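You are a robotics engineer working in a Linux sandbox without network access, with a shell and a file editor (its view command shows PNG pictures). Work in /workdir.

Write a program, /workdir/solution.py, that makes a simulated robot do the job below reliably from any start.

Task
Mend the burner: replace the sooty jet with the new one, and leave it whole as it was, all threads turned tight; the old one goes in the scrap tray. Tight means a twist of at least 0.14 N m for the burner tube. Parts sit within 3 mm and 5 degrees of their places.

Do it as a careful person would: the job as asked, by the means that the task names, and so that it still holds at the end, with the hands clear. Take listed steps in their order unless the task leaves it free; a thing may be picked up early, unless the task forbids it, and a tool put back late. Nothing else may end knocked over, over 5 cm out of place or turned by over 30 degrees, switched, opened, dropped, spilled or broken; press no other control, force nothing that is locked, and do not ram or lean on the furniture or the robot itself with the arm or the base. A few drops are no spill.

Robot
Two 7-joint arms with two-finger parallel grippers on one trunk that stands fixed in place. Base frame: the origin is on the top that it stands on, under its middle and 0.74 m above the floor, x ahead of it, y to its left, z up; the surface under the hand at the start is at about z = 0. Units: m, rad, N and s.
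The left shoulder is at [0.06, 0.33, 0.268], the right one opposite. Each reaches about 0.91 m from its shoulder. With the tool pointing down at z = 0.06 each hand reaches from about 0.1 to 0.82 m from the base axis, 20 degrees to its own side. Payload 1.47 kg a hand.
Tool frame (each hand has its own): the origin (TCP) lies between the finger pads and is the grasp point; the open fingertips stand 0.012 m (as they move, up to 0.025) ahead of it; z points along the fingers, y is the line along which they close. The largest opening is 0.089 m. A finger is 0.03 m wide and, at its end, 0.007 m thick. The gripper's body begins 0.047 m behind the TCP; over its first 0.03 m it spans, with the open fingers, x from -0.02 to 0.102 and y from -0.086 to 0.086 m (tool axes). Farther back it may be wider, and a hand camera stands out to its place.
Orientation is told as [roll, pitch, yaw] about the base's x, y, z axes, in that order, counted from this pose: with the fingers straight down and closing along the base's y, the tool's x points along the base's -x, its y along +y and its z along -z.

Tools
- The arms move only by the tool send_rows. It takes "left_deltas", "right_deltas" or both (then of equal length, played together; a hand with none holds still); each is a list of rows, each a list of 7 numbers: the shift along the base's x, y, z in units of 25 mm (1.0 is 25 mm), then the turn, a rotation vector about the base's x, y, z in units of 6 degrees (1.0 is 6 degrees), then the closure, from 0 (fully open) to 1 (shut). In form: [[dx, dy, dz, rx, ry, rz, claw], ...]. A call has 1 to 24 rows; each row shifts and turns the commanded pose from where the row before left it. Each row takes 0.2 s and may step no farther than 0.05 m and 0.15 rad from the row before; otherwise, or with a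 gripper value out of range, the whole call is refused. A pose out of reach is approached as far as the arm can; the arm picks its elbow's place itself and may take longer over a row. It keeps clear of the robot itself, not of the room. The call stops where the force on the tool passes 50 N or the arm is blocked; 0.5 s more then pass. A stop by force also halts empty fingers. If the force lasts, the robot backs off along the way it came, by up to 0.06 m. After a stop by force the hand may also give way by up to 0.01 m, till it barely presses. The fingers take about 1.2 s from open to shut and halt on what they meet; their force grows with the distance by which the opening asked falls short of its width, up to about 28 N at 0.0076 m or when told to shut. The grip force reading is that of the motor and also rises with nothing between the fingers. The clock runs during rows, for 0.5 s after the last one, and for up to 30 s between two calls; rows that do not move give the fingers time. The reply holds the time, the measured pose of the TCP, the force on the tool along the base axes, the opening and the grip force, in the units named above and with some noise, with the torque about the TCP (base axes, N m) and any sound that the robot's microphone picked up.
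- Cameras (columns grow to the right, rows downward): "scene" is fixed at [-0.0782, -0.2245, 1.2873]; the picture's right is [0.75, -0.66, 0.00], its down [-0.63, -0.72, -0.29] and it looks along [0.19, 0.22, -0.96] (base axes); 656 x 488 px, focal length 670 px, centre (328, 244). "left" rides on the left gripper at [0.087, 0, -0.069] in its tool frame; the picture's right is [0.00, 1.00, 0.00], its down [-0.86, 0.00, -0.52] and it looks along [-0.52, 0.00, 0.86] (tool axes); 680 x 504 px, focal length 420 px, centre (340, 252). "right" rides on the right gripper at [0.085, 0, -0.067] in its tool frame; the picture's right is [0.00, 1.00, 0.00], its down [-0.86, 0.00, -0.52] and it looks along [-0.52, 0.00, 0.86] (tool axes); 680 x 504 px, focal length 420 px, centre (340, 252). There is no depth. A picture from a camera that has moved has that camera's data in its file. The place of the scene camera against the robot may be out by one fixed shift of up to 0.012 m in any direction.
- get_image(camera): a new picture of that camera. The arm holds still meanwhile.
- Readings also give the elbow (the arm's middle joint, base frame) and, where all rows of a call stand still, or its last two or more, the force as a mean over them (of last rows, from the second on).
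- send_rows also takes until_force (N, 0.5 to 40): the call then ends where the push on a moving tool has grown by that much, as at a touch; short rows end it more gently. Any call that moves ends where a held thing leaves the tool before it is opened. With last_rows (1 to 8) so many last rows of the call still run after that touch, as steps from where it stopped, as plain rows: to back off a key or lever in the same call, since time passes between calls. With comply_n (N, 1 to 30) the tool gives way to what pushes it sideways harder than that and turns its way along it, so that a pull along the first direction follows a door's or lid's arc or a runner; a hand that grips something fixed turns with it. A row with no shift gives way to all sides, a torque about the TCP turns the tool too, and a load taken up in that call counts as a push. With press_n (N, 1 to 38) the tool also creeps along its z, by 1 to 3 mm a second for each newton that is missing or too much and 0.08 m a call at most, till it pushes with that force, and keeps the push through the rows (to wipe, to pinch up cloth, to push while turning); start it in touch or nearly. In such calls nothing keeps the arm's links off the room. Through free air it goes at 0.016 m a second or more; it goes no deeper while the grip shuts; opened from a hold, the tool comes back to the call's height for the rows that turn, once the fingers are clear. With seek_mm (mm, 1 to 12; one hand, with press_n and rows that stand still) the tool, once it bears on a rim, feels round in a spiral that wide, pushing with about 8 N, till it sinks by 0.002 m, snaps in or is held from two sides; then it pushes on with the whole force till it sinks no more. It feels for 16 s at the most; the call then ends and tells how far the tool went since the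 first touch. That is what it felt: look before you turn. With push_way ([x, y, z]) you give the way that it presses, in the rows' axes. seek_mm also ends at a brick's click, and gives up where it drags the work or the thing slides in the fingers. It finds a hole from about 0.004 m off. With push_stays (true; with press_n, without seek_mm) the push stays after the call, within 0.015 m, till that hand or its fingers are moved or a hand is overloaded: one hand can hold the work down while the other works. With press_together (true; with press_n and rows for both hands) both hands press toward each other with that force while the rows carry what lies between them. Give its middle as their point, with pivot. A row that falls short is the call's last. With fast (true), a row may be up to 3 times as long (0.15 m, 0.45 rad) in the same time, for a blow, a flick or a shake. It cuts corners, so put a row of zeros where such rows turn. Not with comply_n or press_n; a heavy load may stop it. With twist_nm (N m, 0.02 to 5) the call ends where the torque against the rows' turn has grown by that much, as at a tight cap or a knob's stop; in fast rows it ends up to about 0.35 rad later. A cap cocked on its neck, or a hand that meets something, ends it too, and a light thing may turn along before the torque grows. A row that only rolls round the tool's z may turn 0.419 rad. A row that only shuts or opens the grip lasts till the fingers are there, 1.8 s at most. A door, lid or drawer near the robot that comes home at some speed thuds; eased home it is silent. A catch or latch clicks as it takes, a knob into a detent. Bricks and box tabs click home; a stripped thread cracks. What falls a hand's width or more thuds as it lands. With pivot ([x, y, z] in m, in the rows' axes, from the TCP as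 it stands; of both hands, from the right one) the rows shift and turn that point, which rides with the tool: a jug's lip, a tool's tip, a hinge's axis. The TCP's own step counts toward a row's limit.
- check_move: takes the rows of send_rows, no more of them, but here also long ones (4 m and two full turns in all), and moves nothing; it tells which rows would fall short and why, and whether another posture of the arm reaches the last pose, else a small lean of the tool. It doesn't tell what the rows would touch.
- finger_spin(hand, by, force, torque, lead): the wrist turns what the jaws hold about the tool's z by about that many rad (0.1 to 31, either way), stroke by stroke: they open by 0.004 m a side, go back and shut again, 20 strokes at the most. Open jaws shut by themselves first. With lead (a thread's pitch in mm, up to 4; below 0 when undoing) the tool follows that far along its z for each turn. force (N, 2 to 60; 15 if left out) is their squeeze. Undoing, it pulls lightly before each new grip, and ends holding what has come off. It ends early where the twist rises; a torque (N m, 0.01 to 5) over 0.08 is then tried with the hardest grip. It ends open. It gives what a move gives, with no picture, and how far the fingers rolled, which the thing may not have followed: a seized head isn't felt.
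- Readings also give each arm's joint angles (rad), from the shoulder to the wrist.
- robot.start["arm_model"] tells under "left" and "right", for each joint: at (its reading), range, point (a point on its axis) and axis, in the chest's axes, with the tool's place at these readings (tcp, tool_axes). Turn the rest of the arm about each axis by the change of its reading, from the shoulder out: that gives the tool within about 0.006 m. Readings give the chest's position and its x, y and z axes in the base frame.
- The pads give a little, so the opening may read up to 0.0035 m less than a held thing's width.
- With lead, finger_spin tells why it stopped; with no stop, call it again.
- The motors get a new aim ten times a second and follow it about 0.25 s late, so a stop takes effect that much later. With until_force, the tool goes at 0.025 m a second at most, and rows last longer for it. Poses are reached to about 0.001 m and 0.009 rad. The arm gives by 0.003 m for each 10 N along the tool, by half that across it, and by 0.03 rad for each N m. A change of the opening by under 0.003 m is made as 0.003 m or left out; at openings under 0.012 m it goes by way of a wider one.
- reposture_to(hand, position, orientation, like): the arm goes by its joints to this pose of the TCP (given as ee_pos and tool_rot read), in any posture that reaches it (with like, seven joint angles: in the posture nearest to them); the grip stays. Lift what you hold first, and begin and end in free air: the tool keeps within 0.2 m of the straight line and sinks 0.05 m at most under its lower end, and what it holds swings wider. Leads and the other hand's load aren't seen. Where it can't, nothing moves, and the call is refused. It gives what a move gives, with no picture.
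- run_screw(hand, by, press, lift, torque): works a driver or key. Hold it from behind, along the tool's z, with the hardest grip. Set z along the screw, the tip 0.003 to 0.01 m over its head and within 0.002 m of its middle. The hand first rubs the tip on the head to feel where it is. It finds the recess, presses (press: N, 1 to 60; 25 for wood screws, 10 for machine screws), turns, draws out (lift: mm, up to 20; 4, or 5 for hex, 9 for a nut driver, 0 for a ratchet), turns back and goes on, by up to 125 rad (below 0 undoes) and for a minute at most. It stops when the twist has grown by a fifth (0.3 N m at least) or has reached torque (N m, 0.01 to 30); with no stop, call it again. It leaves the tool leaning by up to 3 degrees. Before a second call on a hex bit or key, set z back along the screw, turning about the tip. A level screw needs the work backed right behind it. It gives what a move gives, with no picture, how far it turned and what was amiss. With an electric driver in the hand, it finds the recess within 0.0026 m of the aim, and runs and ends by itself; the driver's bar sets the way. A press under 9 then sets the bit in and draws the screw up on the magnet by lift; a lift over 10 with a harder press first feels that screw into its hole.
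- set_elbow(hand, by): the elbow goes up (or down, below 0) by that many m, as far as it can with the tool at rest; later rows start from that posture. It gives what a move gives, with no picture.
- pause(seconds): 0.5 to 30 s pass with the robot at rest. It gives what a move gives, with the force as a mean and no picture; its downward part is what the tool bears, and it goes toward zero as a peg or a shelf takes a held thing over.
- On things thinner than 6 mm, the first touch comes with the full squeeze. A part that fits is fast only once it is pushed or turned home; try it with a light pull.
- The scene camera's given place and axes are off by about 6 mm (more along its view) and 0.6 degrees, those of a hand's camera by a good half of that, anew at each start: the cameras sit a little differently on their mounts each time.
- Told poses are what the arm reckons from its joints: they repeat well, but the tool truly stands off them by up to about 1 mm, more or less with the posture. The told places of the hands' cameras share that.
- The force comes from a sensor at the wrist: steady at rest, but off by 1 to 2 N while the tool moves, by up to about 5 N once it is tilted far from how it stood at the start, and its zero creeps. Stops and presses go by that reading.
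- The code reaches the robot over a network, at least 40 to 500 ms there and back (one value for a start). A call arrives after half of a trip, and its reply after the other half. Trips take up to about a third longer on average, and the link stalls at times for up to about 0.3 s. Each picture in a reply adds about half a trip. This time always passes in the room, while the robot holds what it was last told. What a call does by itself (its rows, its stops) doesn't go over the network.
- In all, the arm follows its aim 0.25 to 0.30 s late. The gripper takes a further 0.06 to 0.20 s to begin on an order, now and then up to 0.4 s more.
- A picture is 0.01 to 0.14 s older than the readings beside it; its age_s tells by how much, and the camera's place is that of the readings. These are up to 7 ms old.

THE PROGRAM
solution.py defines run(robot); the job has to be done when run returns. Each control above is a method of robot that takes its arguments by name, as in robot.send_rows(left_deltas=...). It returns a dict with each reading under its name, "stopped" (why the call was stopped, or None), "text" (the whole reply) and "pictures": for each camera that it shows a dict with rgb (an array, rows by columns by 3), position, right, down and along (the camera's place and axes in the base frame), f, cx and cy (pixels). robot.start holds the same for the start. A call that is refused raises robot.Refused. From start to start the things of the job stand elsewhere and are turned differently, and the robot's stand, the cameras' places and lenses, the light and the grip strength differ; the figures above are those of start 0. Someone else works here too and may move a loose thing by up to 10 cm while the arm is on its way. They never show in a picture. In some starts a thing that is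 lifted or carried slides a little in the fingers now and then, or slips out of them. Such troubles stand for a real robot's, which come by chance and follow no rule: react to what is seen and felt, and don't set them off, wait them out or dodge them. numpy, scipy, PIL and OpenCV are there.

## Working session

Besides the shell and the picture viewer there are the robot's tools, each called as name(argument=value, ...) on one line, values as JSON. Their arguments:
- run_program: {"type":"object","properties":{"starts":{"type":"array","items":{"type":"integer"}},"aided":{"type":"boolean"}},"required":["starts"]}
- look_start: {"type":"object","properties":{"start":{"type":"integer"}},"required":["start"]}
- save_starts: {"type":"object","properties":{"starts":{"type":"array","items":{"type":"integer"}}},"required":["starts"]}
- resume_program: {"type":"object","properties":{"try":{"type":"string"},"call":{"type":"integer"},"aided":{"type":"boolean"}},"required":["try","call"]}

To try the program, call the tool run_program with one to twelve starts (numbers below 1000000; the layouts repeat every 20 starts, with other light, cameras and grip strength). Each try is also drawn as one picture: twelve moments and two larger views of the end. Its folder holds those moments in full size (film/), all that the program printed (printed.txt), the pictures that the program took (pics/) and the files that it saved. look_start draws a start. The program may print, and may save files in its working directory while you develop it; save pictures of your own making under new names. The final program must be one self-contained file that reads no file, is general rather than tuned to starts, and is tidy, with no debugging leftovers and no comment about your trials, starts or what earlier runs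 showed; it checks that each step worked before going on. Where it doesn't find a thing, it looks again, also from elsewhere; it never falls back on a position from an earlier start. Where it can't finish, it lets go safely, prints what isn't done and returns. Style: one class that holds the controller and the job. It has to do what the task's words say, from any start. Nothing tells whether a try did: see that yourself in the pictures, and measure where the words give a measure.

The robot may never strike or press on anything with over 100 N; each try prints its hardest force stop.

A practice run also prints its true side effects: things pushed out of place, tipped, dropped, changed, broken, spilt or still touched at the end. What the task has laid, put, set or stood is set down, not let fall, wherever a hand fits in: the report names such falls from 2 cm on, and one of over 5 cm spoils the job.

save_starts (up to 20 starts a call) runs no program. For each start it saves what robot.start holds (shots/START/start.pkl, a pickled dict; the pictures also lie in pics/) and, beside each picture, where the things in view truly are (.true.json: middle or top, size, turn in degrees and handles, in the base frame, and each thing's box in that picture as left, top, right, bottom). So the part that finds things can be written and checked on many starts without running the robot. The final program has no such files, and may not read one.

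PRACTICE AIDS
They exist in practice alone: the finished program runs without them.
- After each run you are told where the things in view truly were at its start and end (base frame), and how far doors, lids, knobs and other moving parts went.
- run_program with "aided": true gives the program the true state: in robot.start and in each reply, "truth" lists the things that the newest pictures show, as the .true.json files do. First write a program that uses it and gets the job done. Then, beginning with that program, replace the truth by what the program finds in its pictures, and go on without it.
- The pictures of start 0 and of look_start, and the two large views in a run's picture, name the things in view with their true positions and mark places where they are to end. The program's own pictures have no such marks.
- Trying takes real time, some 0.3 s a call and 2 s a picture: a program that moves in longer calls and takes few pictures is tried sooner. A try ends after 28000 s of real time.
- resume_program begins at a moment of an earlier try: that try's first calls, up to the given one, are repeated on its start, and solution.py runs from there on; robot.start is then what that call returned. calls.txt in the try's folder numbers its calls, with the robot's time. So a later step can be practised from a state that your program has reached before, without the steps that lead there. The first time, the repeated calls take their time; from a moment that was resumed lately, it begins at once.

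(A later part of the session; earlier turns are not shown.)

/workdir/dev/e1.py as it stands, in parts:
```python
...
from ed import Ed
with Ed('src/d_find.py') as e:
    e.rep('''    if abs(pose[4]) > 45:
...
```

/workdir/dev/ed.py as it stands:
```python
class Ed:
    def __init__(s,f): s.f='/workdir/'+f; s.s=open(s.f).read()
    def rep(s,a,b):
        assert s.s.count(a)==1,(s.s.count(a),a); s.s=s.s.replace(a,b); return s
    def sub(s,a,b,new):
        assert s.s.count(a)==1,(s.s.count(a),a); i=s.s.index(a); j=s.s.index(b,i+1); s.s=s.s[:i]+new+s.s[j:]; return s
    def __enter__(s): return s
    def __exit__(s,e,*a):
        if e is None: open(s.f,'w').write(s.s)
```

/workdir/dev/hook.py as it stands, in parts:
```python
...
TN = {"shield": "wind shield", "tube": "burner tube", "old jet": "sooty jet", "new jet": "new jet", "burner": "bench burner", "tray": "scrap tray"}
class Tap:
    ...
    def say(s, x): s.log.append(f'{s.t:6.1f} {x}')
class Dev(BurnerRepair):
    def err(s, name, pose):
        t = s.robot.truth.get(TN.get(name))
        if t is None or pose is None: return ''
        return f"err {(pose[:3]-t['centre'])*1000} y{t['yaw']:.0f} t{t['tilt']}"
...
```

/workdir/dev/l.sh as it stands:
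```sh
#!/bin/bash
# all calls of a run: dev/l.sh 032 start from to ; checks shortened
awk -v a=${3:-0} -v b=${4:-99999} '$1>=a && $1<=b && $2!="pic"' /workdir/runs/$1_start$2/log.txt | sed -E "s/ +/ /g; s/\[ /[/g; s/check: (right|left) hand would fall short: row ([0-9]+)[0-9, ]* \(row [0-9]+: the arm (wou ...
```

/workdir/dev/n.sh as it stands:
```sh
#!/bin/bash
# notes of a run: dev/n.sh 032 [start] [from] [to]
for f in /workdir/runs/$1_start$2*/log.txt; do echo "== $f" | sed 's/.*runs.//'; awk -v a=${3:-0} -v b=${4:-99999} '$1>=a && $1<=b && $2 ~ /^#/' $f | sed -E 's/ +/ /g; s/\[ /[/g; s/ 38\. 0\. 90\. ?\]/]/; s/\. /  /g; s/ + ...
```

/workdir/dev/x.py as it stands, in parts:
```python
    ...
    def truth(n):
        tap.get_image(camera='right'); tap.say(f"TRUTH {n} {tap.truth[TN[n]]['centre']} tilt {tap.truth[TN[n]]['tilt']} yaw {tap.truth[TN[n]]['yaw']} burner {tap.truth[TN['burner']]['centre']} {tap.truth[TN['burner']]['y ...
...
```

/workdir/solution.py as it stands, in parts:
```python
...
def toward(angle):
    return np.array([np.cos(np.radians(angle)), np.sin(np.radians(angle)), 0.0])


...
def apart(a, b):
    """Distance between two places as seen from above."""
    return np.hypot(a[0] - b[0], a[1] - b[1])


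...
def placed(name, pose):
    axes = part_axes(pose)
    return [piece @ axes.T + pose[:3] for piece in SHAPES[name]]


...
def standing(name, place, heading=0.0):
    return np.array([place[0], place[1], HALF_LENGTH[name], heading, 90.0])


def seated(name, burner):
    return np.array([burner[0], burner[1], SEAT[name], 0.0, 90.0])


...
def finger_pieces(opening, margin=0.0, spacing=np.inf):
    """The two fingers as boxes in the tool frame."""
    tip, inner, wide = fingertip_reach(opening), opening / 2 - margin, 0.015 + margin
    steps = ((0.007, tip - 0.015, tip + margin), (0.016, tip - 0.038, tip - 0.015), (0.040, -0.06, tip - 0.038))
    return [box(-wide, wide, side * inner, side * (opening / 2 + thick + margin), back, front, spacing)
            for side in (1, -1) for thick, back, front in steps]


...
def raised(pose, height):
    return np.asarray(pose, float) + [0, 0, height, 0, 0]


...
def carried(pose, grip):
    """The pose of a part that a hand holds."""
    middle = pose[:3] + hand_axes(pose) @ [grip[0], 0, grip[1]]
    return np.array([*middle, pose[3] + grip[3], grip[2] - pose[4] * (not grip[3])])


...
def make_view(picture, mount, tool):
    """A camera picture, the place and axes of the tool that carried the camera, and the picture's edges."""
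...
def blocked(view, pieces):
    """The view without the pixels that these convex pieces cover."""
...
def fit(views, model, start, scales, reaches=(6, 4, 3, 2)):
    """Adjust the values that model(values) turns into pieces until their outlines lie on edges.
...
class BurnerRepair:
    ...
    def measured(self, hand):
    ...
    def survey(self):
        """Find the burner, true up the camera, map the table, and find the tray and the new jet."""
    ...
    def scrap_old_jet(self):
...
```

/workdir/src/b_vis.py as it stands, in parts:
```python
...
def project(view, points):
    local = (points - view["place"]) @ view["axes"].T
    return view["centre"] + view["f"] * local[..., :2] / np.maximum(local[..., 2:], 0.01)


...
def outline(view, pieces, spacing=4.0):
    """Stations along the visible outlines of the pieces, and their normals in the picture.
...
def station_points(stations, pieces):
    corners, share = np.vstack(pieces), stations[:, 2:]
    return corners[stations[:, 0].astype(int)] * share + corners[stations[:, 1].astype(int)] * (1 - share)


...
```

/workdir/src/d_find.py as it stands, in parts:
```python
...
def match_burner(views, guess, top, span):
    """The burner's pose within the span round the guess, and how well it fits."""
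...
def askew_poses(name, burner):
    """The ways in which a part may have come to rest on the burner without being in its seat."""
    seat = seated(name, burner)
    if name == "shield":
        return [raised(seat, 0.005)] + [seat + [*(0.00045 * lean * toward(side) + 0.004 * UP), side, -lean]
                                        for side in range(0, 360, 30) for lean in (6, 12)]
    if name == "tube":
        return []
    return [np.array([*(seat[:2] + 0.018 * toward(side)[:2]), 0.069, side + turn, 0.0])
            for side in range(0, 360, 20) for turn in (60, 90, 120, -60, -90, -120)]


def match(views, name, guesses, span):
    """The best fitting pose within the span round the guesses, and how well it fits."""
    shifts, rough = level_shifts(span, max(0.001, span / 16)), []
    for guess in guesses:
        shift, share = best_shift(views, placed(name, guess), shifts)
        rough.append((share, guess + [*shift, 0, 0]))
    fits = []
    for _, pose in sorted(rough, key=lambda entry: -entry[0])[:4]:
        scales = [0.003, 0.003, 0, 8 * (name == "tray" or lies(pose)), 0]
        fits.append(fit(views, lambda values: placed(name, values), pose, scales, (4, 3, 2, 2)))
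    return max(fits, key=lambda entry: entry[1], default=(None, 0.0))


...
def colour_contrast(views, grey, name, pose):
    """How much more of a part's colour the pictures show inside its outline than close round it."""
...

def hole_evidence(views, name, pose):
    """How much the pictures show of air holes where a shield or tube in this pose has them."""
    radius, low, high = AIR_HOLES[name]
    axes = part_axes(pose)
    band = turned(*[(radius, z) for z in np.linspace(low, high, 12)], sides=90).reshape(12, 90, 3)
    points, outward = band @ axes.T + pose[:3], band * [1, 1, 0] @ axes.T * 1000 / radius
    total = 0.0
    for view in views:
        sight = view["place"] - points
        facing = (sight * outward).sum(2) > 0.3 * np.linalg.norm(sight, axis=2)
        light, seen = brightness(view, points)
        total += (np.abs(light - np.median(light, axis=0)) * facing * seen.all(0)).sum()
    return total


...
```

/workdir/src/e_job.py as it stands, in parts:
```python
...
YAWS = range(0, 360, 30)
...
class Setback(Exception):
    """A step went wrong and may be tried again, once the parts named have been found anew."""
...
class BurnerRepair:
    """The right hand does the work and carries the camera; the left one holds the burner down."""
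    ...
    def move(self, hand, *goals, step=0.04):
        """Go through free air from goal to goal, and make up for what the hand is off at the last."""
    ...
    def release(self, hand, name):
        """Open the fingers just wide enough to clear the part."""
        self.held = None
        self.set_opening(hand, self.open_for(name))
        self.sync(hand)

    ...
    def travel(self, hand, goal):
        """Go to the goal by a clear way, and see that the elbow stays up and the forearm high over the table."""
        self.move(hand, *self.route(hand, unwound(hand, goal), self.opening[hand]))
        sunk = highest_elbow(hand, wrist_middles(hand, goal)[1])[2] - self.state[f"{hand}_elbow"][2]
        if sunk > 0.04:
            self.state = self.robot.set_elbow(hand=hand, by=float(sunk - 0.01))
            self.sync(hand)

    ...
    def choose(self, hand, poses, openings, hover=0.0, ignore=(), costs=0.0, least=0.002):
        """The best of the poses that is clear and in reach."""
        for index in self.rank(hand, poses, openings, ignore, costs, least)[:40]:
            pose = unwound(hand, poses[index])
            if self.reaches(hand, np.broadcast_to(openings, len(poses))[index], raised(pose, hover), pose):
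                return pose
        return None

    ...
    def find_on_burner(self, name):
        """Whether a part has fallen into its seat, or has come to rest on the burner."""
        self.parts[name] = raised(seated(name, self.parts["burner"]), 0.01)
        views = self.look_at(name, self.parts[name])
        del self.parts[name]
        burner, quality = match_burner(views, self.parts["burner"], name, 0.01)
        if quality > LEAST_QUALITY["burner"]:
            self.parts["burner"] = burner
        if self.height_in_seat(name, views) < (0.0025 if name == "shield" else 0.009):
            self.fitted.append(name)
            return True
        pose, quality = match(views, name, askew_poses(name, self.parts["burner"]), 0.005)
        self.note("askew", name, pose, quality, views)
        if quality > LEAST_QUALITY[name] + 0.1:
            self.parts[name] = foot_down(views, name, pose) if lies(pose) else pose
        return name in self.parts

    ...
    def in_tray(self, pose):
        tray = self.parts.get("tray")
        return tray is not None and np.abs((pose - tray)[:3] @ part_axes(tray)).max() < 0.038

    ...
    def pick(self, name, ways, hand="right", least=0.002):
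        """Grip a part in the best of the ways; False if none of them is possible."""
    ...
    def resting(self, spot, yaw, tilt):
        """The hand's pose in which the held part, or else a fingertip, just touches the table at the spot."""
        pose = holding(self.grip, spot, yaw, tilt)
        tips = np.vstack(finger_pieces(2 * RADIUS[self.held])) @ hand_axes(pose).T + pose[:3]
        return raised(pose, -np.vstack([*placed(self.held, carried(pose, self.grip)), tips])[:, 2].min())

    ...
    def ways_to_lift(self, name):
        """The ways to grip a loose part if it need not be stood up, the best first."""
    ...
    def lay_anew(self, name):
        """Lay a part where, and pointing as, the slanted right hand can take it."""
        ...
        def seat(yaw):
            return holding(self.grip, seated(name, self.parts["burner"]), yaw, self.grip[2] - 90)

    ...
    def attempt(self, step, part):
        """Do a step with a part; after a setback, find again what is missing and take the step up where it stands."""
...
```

resume_program(try="075_start275", call=163)

```text
start 275: the program ran to its end; ended at 251 s after 9 calls; force stops 0; side effects: bn jet is still touched; picture: runs/079_start275/film.png
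truly, at the start (base frame, m): wind shield middle [0.335, 0.145, 0.109], turned -90.0 degrees; new jet middle [0.299, 0.231, 0.006], turned -76.0 degrees; burner tube middle [0.335, 0.145, 0.104], turned -90.0 degrees; scrap tray top [0.265, 0.305, 0.004], turned -90.0 degrees; burner leaflet middle [0.579, 0.108, 0.133], turned -92.0 degrees; bench burner middle [0.335, 0.145, 0.038], turned -90.0 degrees; small gas can middle [0.315, -0.135, 0.07], turned -90.0 degrees; scrap tray middle [0.265, 0.305, 0.009], turned -90.0 degrees; thumbtack middle [0.245, -0.215, 0.016], turned -90.0 degrees; thumbtack middle [0.245, -0.255, 0.016], turned -90.0 degrees
truly, at the end (base frame, m): wind shield middle [0.232, 0.11, 0.051], turned -90.0 degrees; new jet middle [0.321, -0.36, 0.305], turned 0.0 degrees; burner tube middle [0.27, 0.071, 0.04], turned 99.0 degrees; sooty jet middle [0.263, 0.306, 0.019], turned -91.0 degrees; scrap tray top [0.265, 0.306, 0.004], turned -90.0 degrees; thick adapter nozzle middle [0.245, -0.38, 0.02], turned -90.0 degrees; middling adapter nozzle middle [0.245, -0.34, 0.02], turned -90.0 degrees; thumbtack middle [0.245, -0.295, 0.016], turned -90.0 degrees; thumbtack middle [0.245, -0.255, 0.016], turned -90.0 degrees; small gas can middle [0.315, -0.135, 0.07], turned -90.0 degrees; thumbtack middle [0.245, -0.215, 0.016], turned -90.0 degrees; empty lighter middle [0.311, -0.535, 0.007], turned -5.0 degrees; refill leaflet middle [0.614, -0.345, 0.133], turned -90.0 degrees; empty lighter middle [0.387, -0.535, 0.007], turned 3.0 degrees; empty lighter middle [0.249, -0.535, 0.007], turned 6.0 degrees; scrap tray middle [0.265, 0.306, 0.009], turned -90.0 degrees
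False [ 249.1 -176.3  349.7  237.1   45. ] [-156.   50.  169.  142. -155.  -55.  129.] [-110.9 -418.1  496. ] 242.0
True [ 433.4 -263.2  755.8  215.4  103. ] [-133.   36.  140.   94. -126.  -33.  105.] [  -8.9 -455.   528.9] 243.9
True [ 479.9 -433.6  973.5  183.9  129.7] [-106.   23.  111.   57. -104.  -10.   88.] [  80.1 -436.   544.9] 245.4
True [ 491.  -434.7 1031.6  164.7  127.4] [-80.   9.  79.  44. -73.  12.  64.] [ 119.9 -376.   556.1] 246.8
True [ 556.9 -371.7  938.9  152.2  101.8] [-57.  -2.  59.  53. -53.  38.  43.] [ 107.9 -321.   561.9] 248.1
True [ 567.8 -387.7  664.3  153.6   57. ] [-29. -15.  27.  85. -27.  60.  22.] [  43.  -293.   562.9] 249.5
True [ 330.2 -359.9  329.5  179.8    0. ] [ -7. -41.   0. 135.   0.  86.  -6.] [ -90.9 -311.2  523.9] 251.3
```

```bash
cd /workdir; python - <<'E'
import sys; sys.path.insert(0,'dev')
from ed import Ed
with Ed('src/d_find.py') as e:
    e.rep('''    return [np.array([*(seat[:2] + 0.018 * toward(side)[:2]), 0.069, side + turn, 0.0])
            for side in range(0, 360, 20) for turn in (60, 90, 120, -60, -90, -120)]
''','''    ledges = ((0.018, 0.069, (60, 90, 120, -60, -90, -120)), (0.027, 0.068, range(0, 360, 30)), (0.045, 0.018, (90, -90)))
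    return [np.array([*(seat[:2] + far * toward(side)[:2]), height, side + turn, 0.0])
            for far, height, turns in ledges for side in range(0, 360, round(0.5 / far)) for turn in turns]
''')
    e.rep('''def hole_evidence(views, name, pose):''','''def match_on_burner(views, grey, name, burner):
    """The pose in which a part rests askew on the burner, and how well it fits."""
    pose, quality = match(views, name, askew_poses(name, burner), 0.005)
    if "jet" not in name:
        return pose, quality
    pose, quality = fit(views, lambda values: placed(name, values), pose, [0.002, 0.002, 0.002, 6, 8], (3, 2, 2))
    return pose, quality * min(colour_contrast(views, grey, name, pose) / 0.4, 1.2)


def hole_evidence(views, name, pose):''')
with Ed('src/e_job.py') as e:
    e.rep('''        pose, quality = match(views, name, askew_poses(name, self.parts["burner"]), 0.005)
''','''        pose, quality = match_on_burner(views, self.grey, name, self.parts["burner"])
''')
E
cat > dev/xdrop.py <<'E'

class Dev(Dev):
    def fit_new_jet(s):
        for k in range(NDROP):
            name = ('old jet', 'new jet')[k % 2]
            def drop():
                if not s.held and not s.pick(name, s.ways_to_lift(name), least=-0.004 - 0.002 * s.setbacks): raise Setback('no pick', name)
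                far, side = RNG.uniform(*FAR), RNG.uniform(0, 360)
                spot = s.parts['burner'][:3] * [1, 1, 0] + far * toward(side)
                poses = [raised(s.resting(spot, yaw + RNG.uniform(0, 30), 0), 0.08) for yaw in RNG.permutation(list(YAWS))[:4]]
                goal = s.choose('right', poses, 0.028, 0.02)
                if goal is None: raise Setback('no drop pose')
                s.travel('right', goal); s.parts[name] = carried(goal, s.grip)
                s.release('right', name); s.move('right', raised(goal, 0.04))
            state = {'n': 0}
            def seek():
                if not state['n']: state['n'] = 1; raise Setback('dropped', name)
            def lay():
                if s.held or s.parts[name][2] > 0.012 and not s.in_tray(s.parts[name]) or apart(s.parts[name], s.parts['burner']) < 0.06: s.lay_anew(name)
            for f in (drop, seek, lay):
                def g():
                    try: f()
                    except Setback as e: s.robot.say(f'#! {e}'); raise
                ok = BurnerRepair.attempt(s, g, name)
                t = s.robot.truth.get(TN[name]); b = s.robot.truth['bench burner']['centre']
                if f is seek: print(name, 'found' if ok else 'LOST', 'r', round(1000 * apart(t['centre'], b)), 'z', t['centre'][2], 'tilt', t['tilt'], s.err(name, s.parts.get(name)) if ok else '', name in s.fitted)
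                if not ok: raise KeyboardInterrupt
                if name in s.fitted: raise KeyboardInterrupt
        raise KeyboardInterrupt
E
xd(){ cat src/[a-e]_*.py dev/hook.py dev/xdrop.py > solution.py; echo "$1" >> solution.py; }; xd "RESUME=('074_start265','fit_new_jet'); NDROP=8; FAR=(0.016,0.03); TRIES=3"; grep '## fit' runs/074_start265/log.txt runs/074_start270/log.txt runs/074_start271/log.txt
```

```text
runs/074_start265/log.txt: 206.9 ## fit_new_jet call 134
runs/074_start270/log.txt: 213.5 ## fit_new_jet call 138
runs/074_start271/log.txt: 209.9 ## fit_new_jet call 134
```

resume_program(try="074_start265", call=134, aided=true)

```text
start 265: the program ran to its end; ended at 848 s after 471 calls; force stops 0; side effects: bn jet old was dropped, not set down; picture: runs/080_start265/film.png
truly, at the start (base frame, m): wind shield middle [0.335, 0.045, 0.109], turned -90.0 degrees; new jet middle [0.366, -0.157, 0.006], turned 160.0 degrees; burner tube middle [0.335, 0.045, 0.104], turned -90.0 degrees; scrap tray top [0.21, -0.001, 0.004], turned 19.0 degrees; small gas can middle [0.315, -0.235, 0.07], turned -90.0 degrees; bench burner middle [0.335, 0.045, 0.038], turned -90.0 degrees; burner leaflet middle [0.583, 0.115, 0.133], turned -81.0 degrees; refill leaflet middle [0.614, -0.445, 0.133], turned -90.0 degrees; thumbtack middle [0.245, -0.395, 0.016], turned -90.0 degrees; scrap tray middle [0.21, -0.001, 0.009], turned 19.0 degrees
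truly, at the end (base frame, m): wind shield middle [0.199, 0.1, 0.051], turned -90.0 degrees; new jet middle [0.478, 0.112, 0.006], turned 9.0 degrees; burner tube middle [0.461, 0.03, 0.04], turned 149.0 degrees; sooty jet middle [0.277, 0.003, 0.006], turned -74.0 degrees; scrap tray top [0.205, -0.003, 0.004], turned 15.0 degrees; bench burner middle [0.337, 0.044, 0.038], turned -90.0 degrees; burner leaflet middle [0.583, 0.115, 0.133], turned -81.0 degrees; scrap tray middle [0.205, -0.003, 0.009], turned 15.0 degrees
Setback: dropped.
old jet found r 172 z 0.006 tilt 90 err [1.4 0.7 0. ] y-65 t90 False
Setback: the new jet is not where it was.
Setback: dropped.
new jet found r 111 z 0.006 tilt 90 err [ 0.9 -0.2  0. ] y135 t90 False
Setback: dropped.
old jet found r 195 z 0.006 tilt 90 err [ 0.6 -0.1  0. ] y-81 t90 False
Setback: dropped.
new jet found r 119 z 0.006 tilt 90 err [ 1.9 -0.2  0. ] y39 t90 False
Setback: dropped.
old jet found r 152 z 0.006 tilt 90 err [0.7 0.2 0. ] y-48 t90 False
Setback: the fingers missed the new jet.
Setback: dropped.
new jet found r 157 z 0.006 tilt 90 err [ 2.4 -0.8  0. ] y9 t90 False
Setback: dropped.
old jet found r 73 z 0.006 tilt 90 err [0.8 0.5 0. ] y-74 t90 False
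Setback: no pick.
Setback: no pick.
Setback: no pick.
t 847.9
```

```bash
cd /workdir; ls runs/075_start281/pics/*_right.png | sort -V | head -14 | xargs -n1 basename | tr '\n' ' '; cat runs/075_start281/pics/157_right.json | head -c 700; echo; sed -n '112,130p' runs/075_start281/calls.txt | tr '\n' ';'
```

```text
000_right.png 006_right.png 009_right.png 011_right.png 014_right.png 016_right.png 019_right.png 021_right.png 023_right.png 028_right.png 033_right.png 037_right.png 042_right.png 047_right.png {"position": [0.3863, -0.0459, 0.2861], "right": [-0.8663, -0.4995, 0.0029], "down": [-0.4651, 0.8084, 0.3608], "along": [-0.1825, 0.3112, -0.9327], "f": 420.0, "cx": 340.0, "cy": 252.0, "age_s": 0.038}
112 197.4 s send_rows;113 199.6 s send_rows;114 200.8 s send_rows;115 201.0 s get_image;116 202.2 s send_rows;117 203.3 s send_rows;118 205.1 s send_rows;119 206.7 s send_rows;120 208.6 s send_rows;121 210.0 s send_rows;122 211.4 s send_rows;123 211.6 s check_move;124 216.4 s send_rows;125 216.7 s check_move;126 217.4 s check_move;127 219.2 s send_rows;128 221.4 s send_rows;129 221.7 s get_image;130 222.3 s check_move;
```

```bash
cd /workdir; cat > dev/x281.py <<'E'

import glob, json, re
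from PIL import Image
def run(robot):
    tap = Tap(robot); s = tap.job = Dev(tap)
    pic = robot.get_image(camera='right')['pictures']['right']; pose, axes = s.measured('right')
    C = np.array([pic['right'], pic['down'], pic['along']]); rel = C @ axes; off = (np.array(pic['position']) - pose[:3]) @ axes
    fs = sorted(glob.glob('/workdir/runs/075_start281/pics/*_right.png'), key=lambda f: int(re.findall(r'(\d+)_right', f)[0]))[1:13]
    def load(f):
        p = json.load(open(f[:-3] + 'json')); p['rgb'] = np.array(Image.open(f).convert('RGB'))
        A = np.array([p['right'], p['down'], p['along']]).T @ rel; at = np.array(p['position']) - A @ off
        return blocked(make_view(p, np.zeros(6), (at, A)), [q @ A.T + at for q in finger_pieces(0.0888, 0.002)])
    V = [load(f) for f in fs]
    s.look_over_table = lambda: V[:8]; s.look_at = lambda *a: V[8:10]; s.move = s.park = lambda *a, **k: None
    s.survey()
    for k in ('look_over_table', 'look_at', 'move', 'park'): del s.__dict__[k]
    s.fitted = []; s.grip = np.array([0, 0, 90., 0]); s.opening['right'] = 0.0
    s.parts.update({'shield': standing('shield', [0.231, 0.013]), 'tube': standing('tube', [0.182, 0.07]), 'old jet': seated('old jet', s.parts['burner']), 'new jet': np.array([0.343, -0.051, 0.006, 143, 0])})
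    s.kept_free = np.zeros((1, 3)); first = [1]
    def step():
        if first: first.pop(); raise Setback('dropped', 'old jet')
        s.scrap_old_jet()
    try: print(s.attempt(step, 'old jet'))
    except Exception: print(traceback.format_exc()[-900:])
    open('log.txt', 'w').write('\n'.join(tap.log) + '\n')
    pickle.dump(dict(pics=tap.pics, heights=s.heights, grey=s.grey, parts=s.parts, kept=s.kept_free), open('data.pkl', 'wb'))
TRIES = 4
E
cat src/[a-e]_*.py dev/hook.py dev/x281.py > solution.py
```

```text
(no output)
```

resume_program(try="075_start281", call=124, aided=true)

```text
start 281: the program crashed; ended at 217 s after 1 calls; force stops 0; side effects: none; picture: runs/081_start281/film.png
truly, at the start (base frame, m): wind shield middle [0.335, 0.045, 0.109], turned -90.0 degrees; new jet middle [0.343, -0.051, 0.006], turned -127.0 degrees; burner tube middle [0.335, 0.045, 0.104], turned -90.0 degrees; scrap tray top [0.265, 0.205, 0.004], turned -90.0 degrees; burner leaflet middle [0.574, 0.03, 0.133], turned -101.0 degrees; small gas can middle [0.315, -0.235, 0.07], turned -90.0 degrees; bench burner middle [0.335, 0.045, 0.038], turned -90.0 degrees; scrap tray middle [0.265, 0.205, 0.009], turned -90.0 degrees; thumbtack middle [0.245, -0.315, 0.016], turned -90.0 degrees
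truly, at the end (base frame, m): wind shield middle [0.231, 0.013, 0.051], turned -40.0 degrees; new jet middle [0.343, -0.051, 0.006], turned -127.0 degrees; burner tube middle [0.182, 0.07, 0.04], turned 124.0 degrees; sooty jet middle [0.336, 0.073, 0.068], turned 89.0 degrees; scrap tray top [0.265, 0.205, 0.004], turned -90.0 degrees; bench burner middle [0.334, 0.045, 0.038], turned -90.0 degrees; scrap tray middle [0.265, 0.205, 0.009], turned -90.0 degrees; burner leaflet middle [0.574, 0.03, 0.133], turned -101.0 degrees; small gas can middle [0.315, -0.235, 0.07], turned -90.0 degrees; thumbtack middle [0.245, -0.315, 0.016], turned -90.0 degrees
Traceback (most recent call last):
  File "solution.py", line 1983, in run
    s.survey()
    ~~~~~~~~^^
  File "solution.py", line 1477, in survey
    poses = self.likely_poses(name, views)
  File "solution.py", line 1207, in likely_poses
    found = [match(self.unhidden(views, name, place), name, rest_poses(name, place, floor), span)
                   ~~~~~~~~~~~~~^^^^^^^^^^^^^^^^^^^^
  File "solution.py", line 1042, in unhidden
    return [blocked(view, view["load"] + [
                          ~~~~^^^^^^^^
KeyError: 'load'
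```

```bash
cd /workdir; dev/n.sh 081 281
```

```text
081_start281*/log.txt
awk: fatal: cannot open file `/workdir/runs/081_start281*/log.txt' for reading: No such file or directory
```

```bash
cd /workdir; sed -i "s/    V = \[load(f) for f in fs\]/    V = [{**load(f), 'load': []} for f in fs]/" dev/x281.py; cat src/[a-e]_*.py dev/hook.py dev/x281.py > solution.py
```

```text
(no output)
```

resume_program(try="075_start281", call=124, aided=true)

```text
start 281: the program ran to its end; ended at 596 s after 223 calls; force stops 0; side effects: none; picture: runs/082_start281/film.png
truly, at the start (base frame, m): wind shield middle [0.335, 0.045, 0.109], turned -90.0 degrees; new jet middle [0.343, -0.051, 0.006], turned -127.0 degrees; burner tube middle [0.335, 0.045, 0.104], turned -90.0 degrees; scrap tray top [0.265, 0.205, 0.004], turned -90.0 degrees; burner leaflet middle [0.574, 0.03, 0.133], turned -101.0 degrees; small gas can middle [0.315, -0.235, 0.07], turned -90.0 degrees; bench burner middle [0.335, 0.045, 0.038], turned -90.0 degrees; scrap tray middle [0.265, 0.205, 0.009], turned -90.0 degrees; thumbtack middle [0.245, -0.315, 0.016], turned -90.0 degrees
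truly, at the end (base frame, m): wind shield middle [0.231, 0.013, 0.051], turned -40.0 degrees; new jet middle [0.343, -0.051, 0.006], turned -127.0 degrees; burner tube middle [0.182, 0.07, 0.04], turned 124.0 degrees; sooty jet middle [0.338, 0.071, 0.068], turned 82.0 degrees; scrap tray top [0.265, 0.205, 0.004], turned -90.0 degrees; bench burner middle [0.334, 0.044, 0.038], turned -90.0 degrees; scrap tray middle [0.265, 0.205, 0.009], turned -90.0 degrees; burner leaflet middle [0.574, 0.03, 0.133], turned -101.0 degrees; small gas can middle [0.315, -0.235, 0.07], turned -90.0 degrees; thumbtack middle [0.245, -0.315, 0.016], turned -90.0 degrees
Setback: dropped.
Setback: the fingers missed the old jet.
Setback: the old jet is not where it was.
Setback: the old jet was not found.
False
```

```bash
cd /workdir; dev/n.sh 082 281
```

```text
082_start281/log.txt
 0.0 # peaks burner [325 50.] 0.39; [670 175.] 0.30; [630 175.] 0.27; [495 -105.] 0.26;
 0.0 # survey burner [333.6 44.2] q=0.71 
 0.0 # calibrated burner [334.3 44.4] q=0.67 
 0.0 # peaks tray [270 210.] 0.56; [245 205.] 0.52; [265 165.] 0.43; [310 195.] 0.38;
 0.0 # likely tray [263 205 9 0 90.] 0.55; [258 203 9 0 90.] 0.46; [263 180 9 0 90.] 0.20;
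 0.0 # peaks new jet [340 -55.] 0.55; [655 260.] 0.29; [565 -230.] 0.13;
 0.0 ## step call 0
 0.0 #! dropped
 239.2 # seat old jet [334 44.4 86.9 0 90 ] q=0.28 err [-2 -28.6 18.9] y89 t128
 239.2 # askew old jet [334.4 72.1 66.4 67.7 7.4] q=0.50 err [-1.6 -0.9 -1.6] y89 t128
 244.2 # confirm old jet [334.5 72.4 66.4 83.4 7.4] q=0.53 err [-1.5 -0.6 -1.6] y89 t128
 251.9 #! the fingers missed the old jet
 269.3 # seat old jet [333.1 44.4 87 0 90 ] q=0.27 err [-4.9 -26.6 19 ] y82 t133
 269.3 # askew old jet [349.2 51.7 68.4 113.5 -3.3] q=-0.15 err [11.2 -19.3 0.4] y82 t133
 294.4 # confirm shield [230.8 11.2 51 0 90 ] q=0.57 err [-0.2 -1.8 0 ] y-40 t0
 294.4 # confirm tube [180.7 68.4 40 0 90 ] q=0.62 err [-1.3 -1.6 0 ] y124 t0
 294.4 # likely old jet [-23 240 6 74 0.] 0.04; [142 338 6 0 0.] 0.05; [200 -392 6 135 0.] 0.01; [557 -220 6 340 0.] 0.18; [-33 -209 6 45 0.] 0.00; [646 415 6 14 0.] 0.24
 310.9 # find old jet [236.2 245.1 9 194.6 0 ] q=0.00 err [-101.8 174.1 -59 ] y82 t133
 310.9 # find old jet [637.5 407.3 6 0 0 ] q=0.00 err [299.5 336.3 -62 ] y82 t133
 310.9 # find old jet [549.1 -228.4 6 0 0 ] q=0.00 err [211.1 -299.4 -62 ] y82 t133
 335.5 # confirm shield [230.9 11.3 51 79.5 90 ] q=0.59 err [-0.1 -1.7 0 ] y-40 t0
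 335.5 # confirm tube [181 68.4 40 0 90 ] q=0.65 err [-1 -1.6 0 ] y124 t0
 335.5 # likely old jet [-20 225 15 0 90.] 0.04; [143 336 6 165 0.] 0.03; [633 -220 6 278 0.] 0.14; [-30 -210 6 255 0.] 0.00; [635 415 6 13 0.] 0.18; [27 -97 6 227 0.] 0.
 351.5 # find old jet [241.2 165.4 9 3.2 0 ] q=0.00 err [-96.8 94.4 -59 ] y82 t133
 351.5 # find old jet [626.6 406.8 6 0 0 ] q=0.00 err [288.6 335.8 -62 ] y82 t133
 351.5 # find old jet [19.1 -104.6 6 0 0 ] q=0.00 err [-318.9 -175.6 -62 ] y82 t133
 375.9 # confirm shield [231.3 11.3 51 79.5 90 ] q=0.58 err [0.3 -1.7 0 ] y-40 t0
 375.9 # confirm tube [181.4 68.5 40 0 90 ] q=0.64 err [-0.6 -1.5 0 ] y124 t0
 375.9 # likely old jet [-34 401 6 296 0.] 0.18; [25 -173 6 195 0.] 0.00; [-58 126 6 257 0.] 0.16; [196 12 6 337 0.] 0.13; [633 -219 6 260 0.] 0.14; [640 415 6 13 0.] 0.2
 395.4 # find old jet [241.6 247.1 12 192.7 0 ] q=0.01 err [-96.4 176.1 -56 ] y82 t133
 395.4 # find old jet [632 407.2 6 0 0 ] q=0.00 err [294 336.2 -62 ] y82 t133
 395.4 # find old jet [-42.1 393.2 6 0 0 ] q=0.00 err [-380.1 322.2 -62 ] y82 t133
 403.5 # seat old jet [333.6 44.3 86 0 90 ] q=0.23 err [-4.4 -26.7 18 ] y82 t133
 403.5 # askew old jet [337.4 70.8 68.4 79.1 3.9] q=0.52 err [-0.6 -0.2 0.4] y82 t133
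 409.8 # confirm old jet [338 75.7 68.4 83.8 3.9] q=0.31 err [-0 4.7 0.4] y82 t133
 409.8 #! the old jet is not where it was
 420.3 # seat old jet [333.4 44.2 86.7 0 90 ] q=0.27 err [-4.6 -26.8 18.7] y82 t133
 420.3 # askew old jet [317.9 57.4 69.2 229.2 -1.6] q=-0.07 err [-20.1 -13.6 1.2] y82 t133
 442.9 # confirm shield [231 11.1 51 81 90 ] q=0.61 err [0 -1.9 0 ] y-40 t0
 442.9 # confirm tube [181.3 68.4 40 0 90 ] q=0.65 err [-0.7 -1.6 0 ] y124 t0
 442.9 # likely old jet [-41 321 6 165 0.] 0.11; [224 -325 6 257 0.] 0.33; [62 -138 6 45 0.] 0.00; [549 -204 15 0 90.] 0.17; [196 13 6 336 0.] 0.12; [296 14 6 324 0.] 0.2
 442.9 # find old jet [216.3 -333.4 6 0 0 ] q=0.00 err [-121.7 -404.4 -62 ] y82 t133
 464.8 # find old jet [288.8 23.9 6 121.1 0 ] q=0.26 err [-49.2 -47.1 -62 ] y82 t133
 477.5 # find old jet [228.2 236.7 12 74 0 ] q=0.00 err [-109.8 165.7 -56 ] y82 t133
 503.8 # confirm shield [231.2 11.6 51 79.5 90 ] q=0.59 err [0.2 -1.4 0 ] y-40 t0
 503.8 # confirm tube [181.4 68.8 40 0 90 ] q=0.65 err [-0.6 -1.2 0 ] y124 t0
 503.8 # likely old jet [-26 305 6 316 0.] 0.12; [142 334 6 1 0.] 0.04; [596 -220 6 258 0.] 0.14; [184 -426 6 195 0.] 0.00; [638 415 6 12 0.] 0.20; [285 247 6 2 0.] 0.28;
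 517.8 # find old jet [282.8 247.6 6 2.6 0 ] q=0.02 err [-55.2 176.6 -62 ] y82 t133
 529.5 # find old jet [242.2 247.9 12 180.5 0 ] q=0.03 err [-95.8 176.9 -56 ] y82 t133
 529.5 # find old jet [630 407.4 6 0 0 ] q=0.00 err [292 336.4 -62 ] y82 t133
 556.6 # confirm shield [231.1 11.6 51 79.5 90 ] q=0.58 err [0.1 -1.4 0 ] y-40 t0
 556.6 # confirm tube [181.4 68.9 40 0 90 ] q=0.64 err [-0.6 -1.1 0 ] y124 t0
 556.6 # likely old jet [-24 306 6 150 0.] 0.15; [164 323 6 226 0.] 0.02; [638 -193 6 260 0.] 0.12; [197 19 6 262 0.] 0.16; [220 193 6 267 0.] 0.21; [634 416 6 13 0.] 0.2
 574.3 # find old jet [245.3 248.1 12 179.3 0 ] q=0.03 err [-92.7 177.1 -56 ] y82 t133
 583.5 # find old jet [223.1 186.8 6 259.8 0 ] q=0.00 err [-114.9 115.8 -62 ] y82 t133
 583.5 # find old jet [625.8 407.5 6 0 0 ] q=0.00 err [287.8 336.5 -62 ] y82 t133
 595.5 # seat old jet [333.6 44.5 87.2 0 90 ] q=0.28 err [-4.4 -26.5 19.2] y82 t133
 595.5 # askew old jet [332.8 67.9 67.2 398 0.7] q=0.28 err [-5.2 -3.1 -0.8] y82 t133
 595.5 #! the old jet was not found
```

```bash
cd /workdir; W=200 dev/l.sh 082 281 239 256; grep -n ' pic ' runs/082_start281/log.txt | awk '$2<275 || ($2>395 && $2<425) || $2>584 {printf "%s:%s ", $2,$4}'; cat dev/off.py | head -40
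```

```text
 239.2 r n1 {fast: True} p=[361.6 60.7 202.2] r=[-0.1 9.9 -150.1] F=[0.5, -0.3, 0.6] Tz=0.03 op=88.4 q=[20 0 34 124 -5 47 27] el=561 
 239.2 # seat old jet [334. 44.4 86.9 0. 90. ] q=0.28 err [-2. -28.6 18.9] y89 t128
 239.2 # askew old jet [334.4 72.1 66.4 67.7 7.4] q=0.50 err [-1.6 -0.9 -1.6] y89 t128
 243.2 r n6 p=[337.9 80.9 130.2] r=[-0.1 30. -112.2] F=[0.6, -0.5, 0.6] Tz=0.08 op=28.4 q=[23 3 36 144 36 5 -45] el=559 
 244.2 r n1 p=[338.2 79.7 129.4] r=[-0.1 30. -112.3] F=[0.6, -0.4, 0.6] Tz=0.08 op=28.4 q=[23 3 36 144 37 5 -45] el=559 
 244.2 # confirm old jet [334.5 72.4 66.4 83.4 7.4] q=0.53 err [-1.5 -0.6 -1.6] y89 t128
 246.2 r n3 p=[335.2 80.6 115.7] r=[0.1 30.1 -96.7] F=[0.7, -0.1, 0.6] Tz=0.07 op=28.4 q=[18 6 39 140 51 12 -75] el=555 
 248.0 r n5 {until_force: 3.0} p=[335.9 80.3 91.8] r=[0. 30.1 -96.7] F=[0.5, -0.6, 0.5] Tz=0.07 op=28.4 q=[17 11 41 140 54 8 -80] el=548 
 249.8 r n1 p=[336. 82.5 94.3] r=[0.2 30.4 -96.5] F=[0.3, 2.7, 4.5] Tz=0.06 op=0.0 q=[17 11 41 140 54 8 -80] el=548 
 251.9 r n1 p=[335.9 82.5 94.3] r=[0.2 30.4 -96.5] F=[0.4, -0.2, 0.9] Tz=0.05 op=28.0 q=[17 11 41 140 54 8 -80] el=548 
 251.9 #! the fingers missed the old jet
 255.0 r n10 p=[332. -141.2 347.1] r=[-0.2 30. -117.9] F=[1.1, -0.1, 0.3] Tz=0.1 op=28.0 q=[3 -51 13 145 35 68 -57] el=491 
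235.1:0 239.2:1 244.2:2 264.7:3 269.3:4 274.3:5 395.4:34 400.4:35 403.5:36 409.8:37 416.7:38 420.3:39 424.2:40 588.9:76 595.5:77 import sys,pickle,glob,time
exec(''.join(open(f).read() for f in sorted(glob.glob('/workdir/src/[a-e]_*.py'))+['/workdir/dev/hook.py','/workdir/dev/dry.py']))
def job(run,step='take_off_shield'):
    d=pickle.load(open(glob.glob(f'/workdir/runs/{run}*/state_{step}.pkl')[0],'rb')); d['room']=d['room'].astype(float); return Dry.__new__(Dry).setup(d)
if __name__=='__main__':
    for r in sys.argv[1:]:
        j=job(r); t=time.time(); print(r,j.go(),round(time.time()-t,1),j.brief())
```

```bash
cd /workdir; cat > dev/t281.py <<'E'
import sys,pickle,glob,time
exec(''.join(open(f).read() for f in sorted(glob.glob('/workdir/src/[a-e]_*.py'))))
np.set_printoptions(suppress=True, precision=1, linewidth=200)
def load(p):
    c=dict(p['cam']); c['rgb']=cv2.imdecode(c['rgb'],1)
    v=make_view(c,p['mount'],(p['pos'],p['rot']))
    return blocked(v,[q@p['rot'].T+p['pos'] for q in finger_pieces(p['opening'],0.002)])
def crop(v,name,pose,r=60):
    im=np.ascontiguousarray(np.clip(v['rgb'],0,255).astype(np.uint8)[...,::-1]); c=project(v,pose[:3]).astype(int); k=3
    im=cv2.copyMakeBorder(im,r,r,r,r,0)[c[1]:c[1]+2*r,c[0]:c[0]+2*r]; im=cv2.resize(np.clip(im*1.6,0,255).astype(np.uint8),None,fx=k,fy=k)
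    pcs=placed(name,pose); st,_=outline(v,pcs,2)
    for x in (project(v,station_points(st,pcs))-c+r+.5)*k: cv2.circle(im,tuple(x.astype(int)),1,(0,255,0),-1)
    return im
if __name__=='__main__':
    d=pickle.load(open('runs/082_start281/data.pkl','rb')); out=[]
    for a in ((0,1),(3,4),(35,36),(38,39),(76,77)):
        V=[load(d['pics'][i]) for i in a]; t=time.time()
        b,q=match_burner(V,d['parts']['burner'],'old jet',0.01)
        pose,q=match_on_burner(V,d['grey'],'old jet',b); print(a,pose*[1e3,1e3,1e3,1,1],round(q,2),round(colour_contrast(V,d['grey'],'old jet',pose),2),round(time.time()-t,1))
        out.append(np.vstack([crop(v,'old jet',pose,40) for v in V]))
    cv2.imwrite('pics/x.png',np.hstack(out))
E
python - <<'E'
import sys; sys.path.insert(0,'/workdir/dev')
from ed import Ed
import os; os.chdir('/workdir')
with Ed('src/d_find.py') as e:
    e.sub('''    ledges = (''','''def match(views, name''','''    ledges = [(0.018, 0.069, turn, 0) for turn in (60, 90, 120, -60, -90, -120)]
    ledges += [(0.027, 0.068, turn, 0) for turn in range(0, 360, 30)]
    ledges += [(0.028, 0.067, turn, -slope * np.cos(np.radians(turn)))
               for turn in (-30, 0, 30, 150, 180, 210) for slope in (20, 40)]
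    ledges += [(0.045, 0.018, turn, 0) for turn in (90, -90)]
    return [np.array([*(seat[:2] + far * toward(side)[:2]), height, side + turn, pitch])
            for far, height, turn, pitch in ledges for side in range(0, 360, round(0.5 / far))]


''')
E
sed -n '/^def askew_poses/,/^def brightness/p' src/d_find.py; python dev/t281.py
```

```text
def askew_poses(name, burner):
    """The ways in which a part may have come to rest on the burner without being in its seat."""
    seat = seated(name, burner)
    if name == "shield":
        return [raised(seat, 0.005)] + [seat + [*(0.00045 * lean * toward(side) + 0.004 * UP), side, -lean]
                                        for side in range(0, 360, 30) for lean in (6, 12)]
    if name == "tube":
        return []
    ledges = [(0.018, 0.069, turn, 0) for turn in (60, 90, 120, -60, -90, -120)]
    ledges += [(0.027, 0.068, turn, 0) for turn in range(0, 360, 30)]
    ledges += [(0.028, 0.067, turn, -slope * np.cos(np.radians(turn)))
               for turn in (-30, 0, 30, 150, 180, 210) for slope in (20, 40)]
    ledges += [(0.045, 0.018, turn, 0) for turn in (90, -90)]
    return [np.array([*(seat[:2] + far * toward(side)[:2]), height, side + turn, pitch])
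            for far, height, turn, pitch in ledges for side in range(0, 360, round(0.5 / far))]


def match(views, name, guesses, span):
    """The best fitting pose within the span round the guesses, and how well it fits."""
    shifts, rough = level_shifts(span, max(0.001, span / 16)), []
    for guess in guesses:
        shift, share = best_shift(views, placed(name, guess), shifts)
        rough.append((share, guess + [*shift, 0, 0]))
    fits = []
    for _, pose in sorted(rough, key=lambda entry: -entry[0])[:4]:
        scales = [0.003, 0.003, 0, 8 * (name == "tray" or lies(pose)), 0]
        fits.append(fit(views, lambda values: placed(name, values), pose, scales, (4, 3, 2, 2)))
    return max(fits, key=lambda entry: entry[1], default=(None, 0.0))


def brightness(view, points):
(0, 1) [335.   72.7  67.9  89.7 -39.8] 0.74 0.7 2.1
(3, 4) [337.1  71.5  68.2  89.4 -43. ] 0.78 0.76 2.1
(35, 36) [337.4  71.3  68.1  89.6 -42.9] 0.77 0.78 2.1
(38, 39) [337.4  71.3  68.2  89.6 -43.4] 0.73 0.66 2.1
(76, 77) [337.6  71.6  69.   88.9 -42.4] 0.72 0.6 2.1
```

View /workdir/pics/x.png

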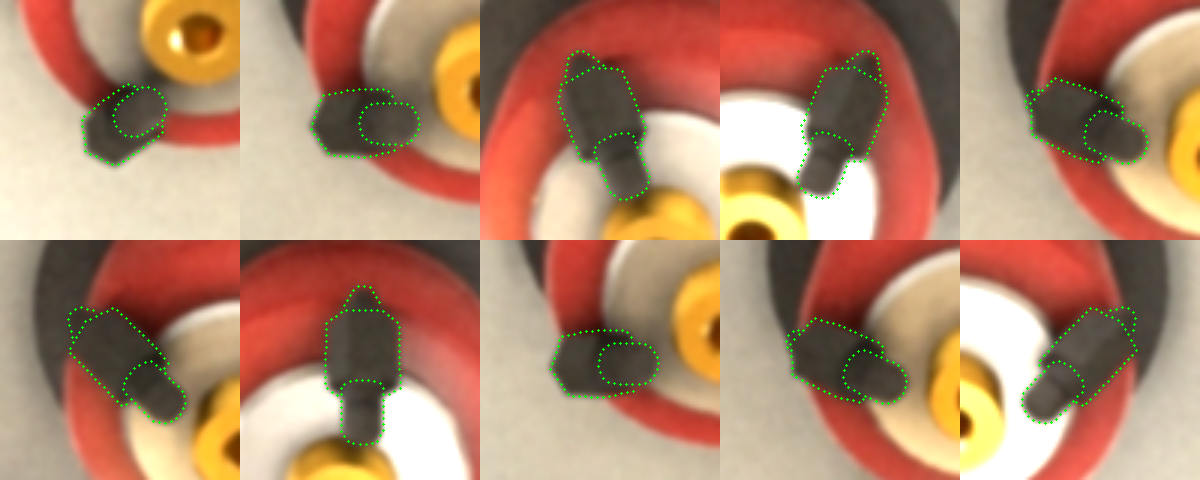

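```bash
cd /workdir; python - <<'E'
import sys; sys.path.insert(0,'/workdir/dev')
from ed import Ed
with Ed('src/d_find.py') as e:
    e.rep('''(3, 2, 2))
    return pose, quality * min(''','''(3, 2, 2))
    pose[4] = np.clip(pose[4], -44, 44)
    return pose, quality * min(''')
    e.rep('''    ledges = [(0.018, 0.069, turn, 0) for''','''    # Distance from the axis, height, turn and pitch: by the boss, on the top, over its edge, and on the foot.
    ledges = [(0.018, 0.069, turn, 0) for''')
E
sed -i 's/^TRIES = 4/TRIES = 3/' dev/x281.py; cat src/[a-e]_*.py dev/hook.py dev/x281.py > solution.py
```

```text
(no output)
```

resume_program(try="075_start281", call=124, aided=true)

```text
start 281: the program ran to its end; ended at 260 s after 26 calls; force stops 0; side effects: none; picture: runs/083_start281/film.png
truly, at the start (base frame, m): wind shield middle [0.335, 0.045, 0.109], turned -90.0 degrees; new jet middle [0.343, -0.051, 0.006], turned -127.0 degrees; burner tube middle [0.335, 0.045, 0.104], turned -90.0 degrees; scrap tray top [0.265, 0.205, 0.004], turned -90.0 degrees; burner leaflet middle [0.574, 0.03, 0.133], turned -101.0 degrees; small gas can middle [0.315, -0.235, 0.07], turned -90.0 degrees; bench burner middle [0.335, 0.045, 0.038], turned -90.0 degrees; scrap tray middle [0.265, 0.205, 0.009], turned -90.0 degrees; thumbtack middle [0.245, -0.315, 0.016], turned -90.0 degrees
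truly, at the end (base frame, m): wind shield middle [0.231, 0.013, 0.051], turned -40.0 degrees; new jet middle [0.343, -0.051, 0.006], turned -127.0 degrees; burner tube middle [0.182, 0.07, 0.04], turned 124.0 degrees; sooty jet middle [0.263, 0.201, 0.01], turned -166.0 degrees; scrap tray top [0.265, 0.206, 0.004], turned -90.0 degrees; scrap tray middle [0.265, 0.206, 0.009], turned -90.0 degrees; bench burner middle [0.335, 0.044, 0.038], turned -90.0 degrees; burner leaflet middle [0.574, 0.03, 0.133], turned -101.0 degrees; small gas can middle [0.315, -0.235, 0.07], turned -90.0 degrees
Setback: dropped.
True
```

```bash
cd /workdir; dev/n.sh 083 281 | head -30
```

```text
083_start281/log.txt
 0.0 # peaks burner [325 50.] 0.39; [670 175.] 0.30; [630 175.] 0.27; [495 -105.] 0.26;
 0.0 # survey burner [333.6 44.2] q=0.71 
 0.0 # calibrated burner [334.3 44.4] q=0.67 
 0.0 # peaks tray [270 210.] 0.56; [245 205.] 0.52; [265 165.] 0.43; [310 195.] 0.38;
 0.0 # likely tray [263 205 9 0 90.] 0.55; [258 203 9 0 90.] 0.46; [263 180 9 0 90.] 0.20;
 0.0 # peaks new jet [340 -55.] 0.55; [655 260.] 0.29; [565 -230.] 0.13;
 0.0 ## step call 0
 0.0 #! dropped
 236.6 # seat old jet [333.8 44.6 87.2 0 90 ] q=0.27 err [-2.2 -28.4 19.2] y89 t128
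 236.6 # askew old jet [334.9 72.8 67.9 89.5 -38.8] q=0.75 err [-1.1 -0.2 -0.1] y89 t128
 242.6 # confirm old jet [334.9 73.2 67.9 89 -38.8] q=0.66 err [-1.1 0.2 -0.1] y89 t128
 252.0 # confirm tray [264.2 205.3 9 0.7 90 ] q=0.36 err [-0.8 0.3 0 ] y-90 t0
 259.7 # in tray old jet [261.9 200.5 9 85.1 0 ] q=0.81 err [-1.1 -0.5 -1 ] y-166 t90
```

```bash
cd /workdir; cat > dev/t2.py <<'E'
exec(open('dev/t281.py').read().split("if __name__")[0])
import re
d=pickle.load(open('runs/080_start265/data.pkl','rb')); last=[]
for l in open('runs/080_start265/log.txt'):
    m=re.search(r' pic (\d+)',l)
    if m: last.append(int(m[1]))
    if '# askew' in l:
        V=[load(d['pics'][i]) for i in last[-2:]]; b,_=match_burner(V,d['pics'][last[-1]]['parts']['burner'],'old jet',0.01)
        for name in ('old jet','new jet'):
            pose,q=match_on_burner(V,d['grey'],name,b); print(last[-2:],name,(pose-b*[1,1,0,0,0])*[1e3,1e3,1e3,1,1],round(q,2),round(colour_contrast(V,d['grey'],name,pose),2))
E
python dev/t2.py; python - <<'E'
import pickle,glob
for f in sorted(glob.glob('/workdir/runs/0[67]*/data.pkl')):
    try: log=open(f.replace('data.pkl','log.txt')).read()
    except: continue
    if '## put_shield_back' not in log: continue
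    n=int(f.split('start')[1].split('/')[0])
    if n%20!=13: continue
    d=pickle.load(open(f,'rb'))
    t=[x for p in d['pics'] for x in p['truth'] if x['name']=='burner tube' and 'centre' in x]
    print(f, t[-1]['yaw'] if t else None, t[-1]['centre'] if t else None)
E
awk '{print $2,$4}' runs/075_start273/calls.txt | tail -110 | tr '\n' ' '
```

```text
[1, 2] old jet [  4.5  16.7  67.9 -11.2   8.5] 0.0 0.0
[1, 2] new jet [  4.5  16.7  67.9 -11.2   8.5] -0.12 -0.16
[25, 26] old jet [ -7.3  29.6  66.9 385.4  -4.6] -0.09 -0.13
[25, 26] new jet [ -7.3  29.6  66.9 385.4  -4.6] 0.0 0.0
[38, 39] old jet [-7.3 15.6 66.9 21.2 -1.1] 0.0 0.0
[38, 39] new jet [-7.3 15.6 66.9 21.2 -1.1] -0.11 -0.13
[62, 63] old jet [ -3.5  30.5  67.  190.4  -3.5] -0.07 -0.1
[62, 63] new jet [ -3.5  30.5  67.  190.4  -3.5] 0.0 0.0
[74, 75] old jet [ 43.9   4.5  18.8 100.6   0.6] 0.02 0.02
[74, 75] new jet [ 43.9   4.5  18.8 100.6   0.6] 0.01 0.02
[107, 108] old jet [ 31.2  -9.2  68.  614.1  -5.9] -0.08 -0.13
[107, 108] new jet [ 31.2  -9.2  68.  614.1  -5.9] 0.0 0.0
[119, 120] old jet [ 3.4 16.7 67.  -7.1  7.4] 0.0 0.0
[119, 120] new jet [ 3.4 16.7 67.  -7.1  7.4] -0.11 -0.14
/workdir/runs/064_start173/data.pkl -70.0 [0.236, 0.141, 0.104]
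/workdir/runs/065_start173/data.pkl -177.0 [0.233, 0.144, 0.104]
/workdir/runs/066_start193/data.pkl -39.0 [0.23, 0.139, 0.104]
/workdir/runs/071_start213/data.pkl -40.0 [0.23, 0.143, 0.104]
/workdir/runs/072_start233/data.pkl 111.0 [0.234, 0.14, 0.104]
354.1 send_rows 355.5 send_rows 356.7 send_rows 357.7 send_rows 358.0 get_image 359.8 send_rows 360.9 send_rows 361.9 send_rows 364.9 send_rows 365.8 send_rows 366.6 check_move 371.5 send_rows 372.5 send_rows 372.9 get_image 374.1 send_rows 376.3 send_rows 377.9 send_rows 379.0 check_move 384.2 send_rows 385.3 send_rows 385.6 get_image 386.8 send_rows 387.8 send_rows 388.8 send_rows 391.7 send_rows 393.5 send_rows 395.4 send_rows 397.6 send_rows 399.0 send_rows 400.4 send_rows 402.8 send_rows 403.1 get_image 404.3 send_rows 405.9 send_rows 407.7 send_rows 411.7 send_rows 413.1 send_rows 414.5 send_rows 416.9 send_rows 417.2 get_image 418.4 send_rows 419.4 send_rows 421.1 send_rows 422.9 send_rows 425.7 send_rows 427.1 send_rows 428.5 send_rows 430.9 send_rows 431.2 get_image 432.4 send_rows 434.1 send_rows 435.9 send_rows 439.9 send_rows 441.3 send_rows 442.7 send_rows 445.1 send_rows 445.3 get_image 446.5 send_rows 447.6 send_rows 449.2 send_rows 451.0 send_rows 455.4 send_rows 456.8 send_rows 458.2 send_rows 460.6 send_rows 460.9 get_image 462.2 send_rows 463.2 send_rows 464.9 send_rows 466.6 send_rows 470.3 send_rows 471.7 send_rows 473.2 send_rows 475.6 send_rows 475.8 get_image 477.0 send_rows 478.7 send_rows 480.6 send_rows 487.1 send_rows 488.1 send_rows 489.1 send_rows 490.1 send_rows 491.1 send_rows 492.1 send_rows 493.1 send_rows 494.2 send_rows 495.2 send_rows 497.0 send_rows 498.4 send_rows 499.6 send_rows 499.9 get_image 500.5 check_move 502.6 send_rows 502.9 get_image 504.1 send_rows 507.1 send_rows 509.3 send_rows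 509.8 check_move 512.8 send_rows 513.1 get_image 514.3 send_rows 515.3 send_rows 520.5 send_rows 522.3 send_rows 524.1 send_rows 525.5 send_rows 526.7 send_rows 527.8 send_rows 528.0 get_image 529.8 send_rows 
```

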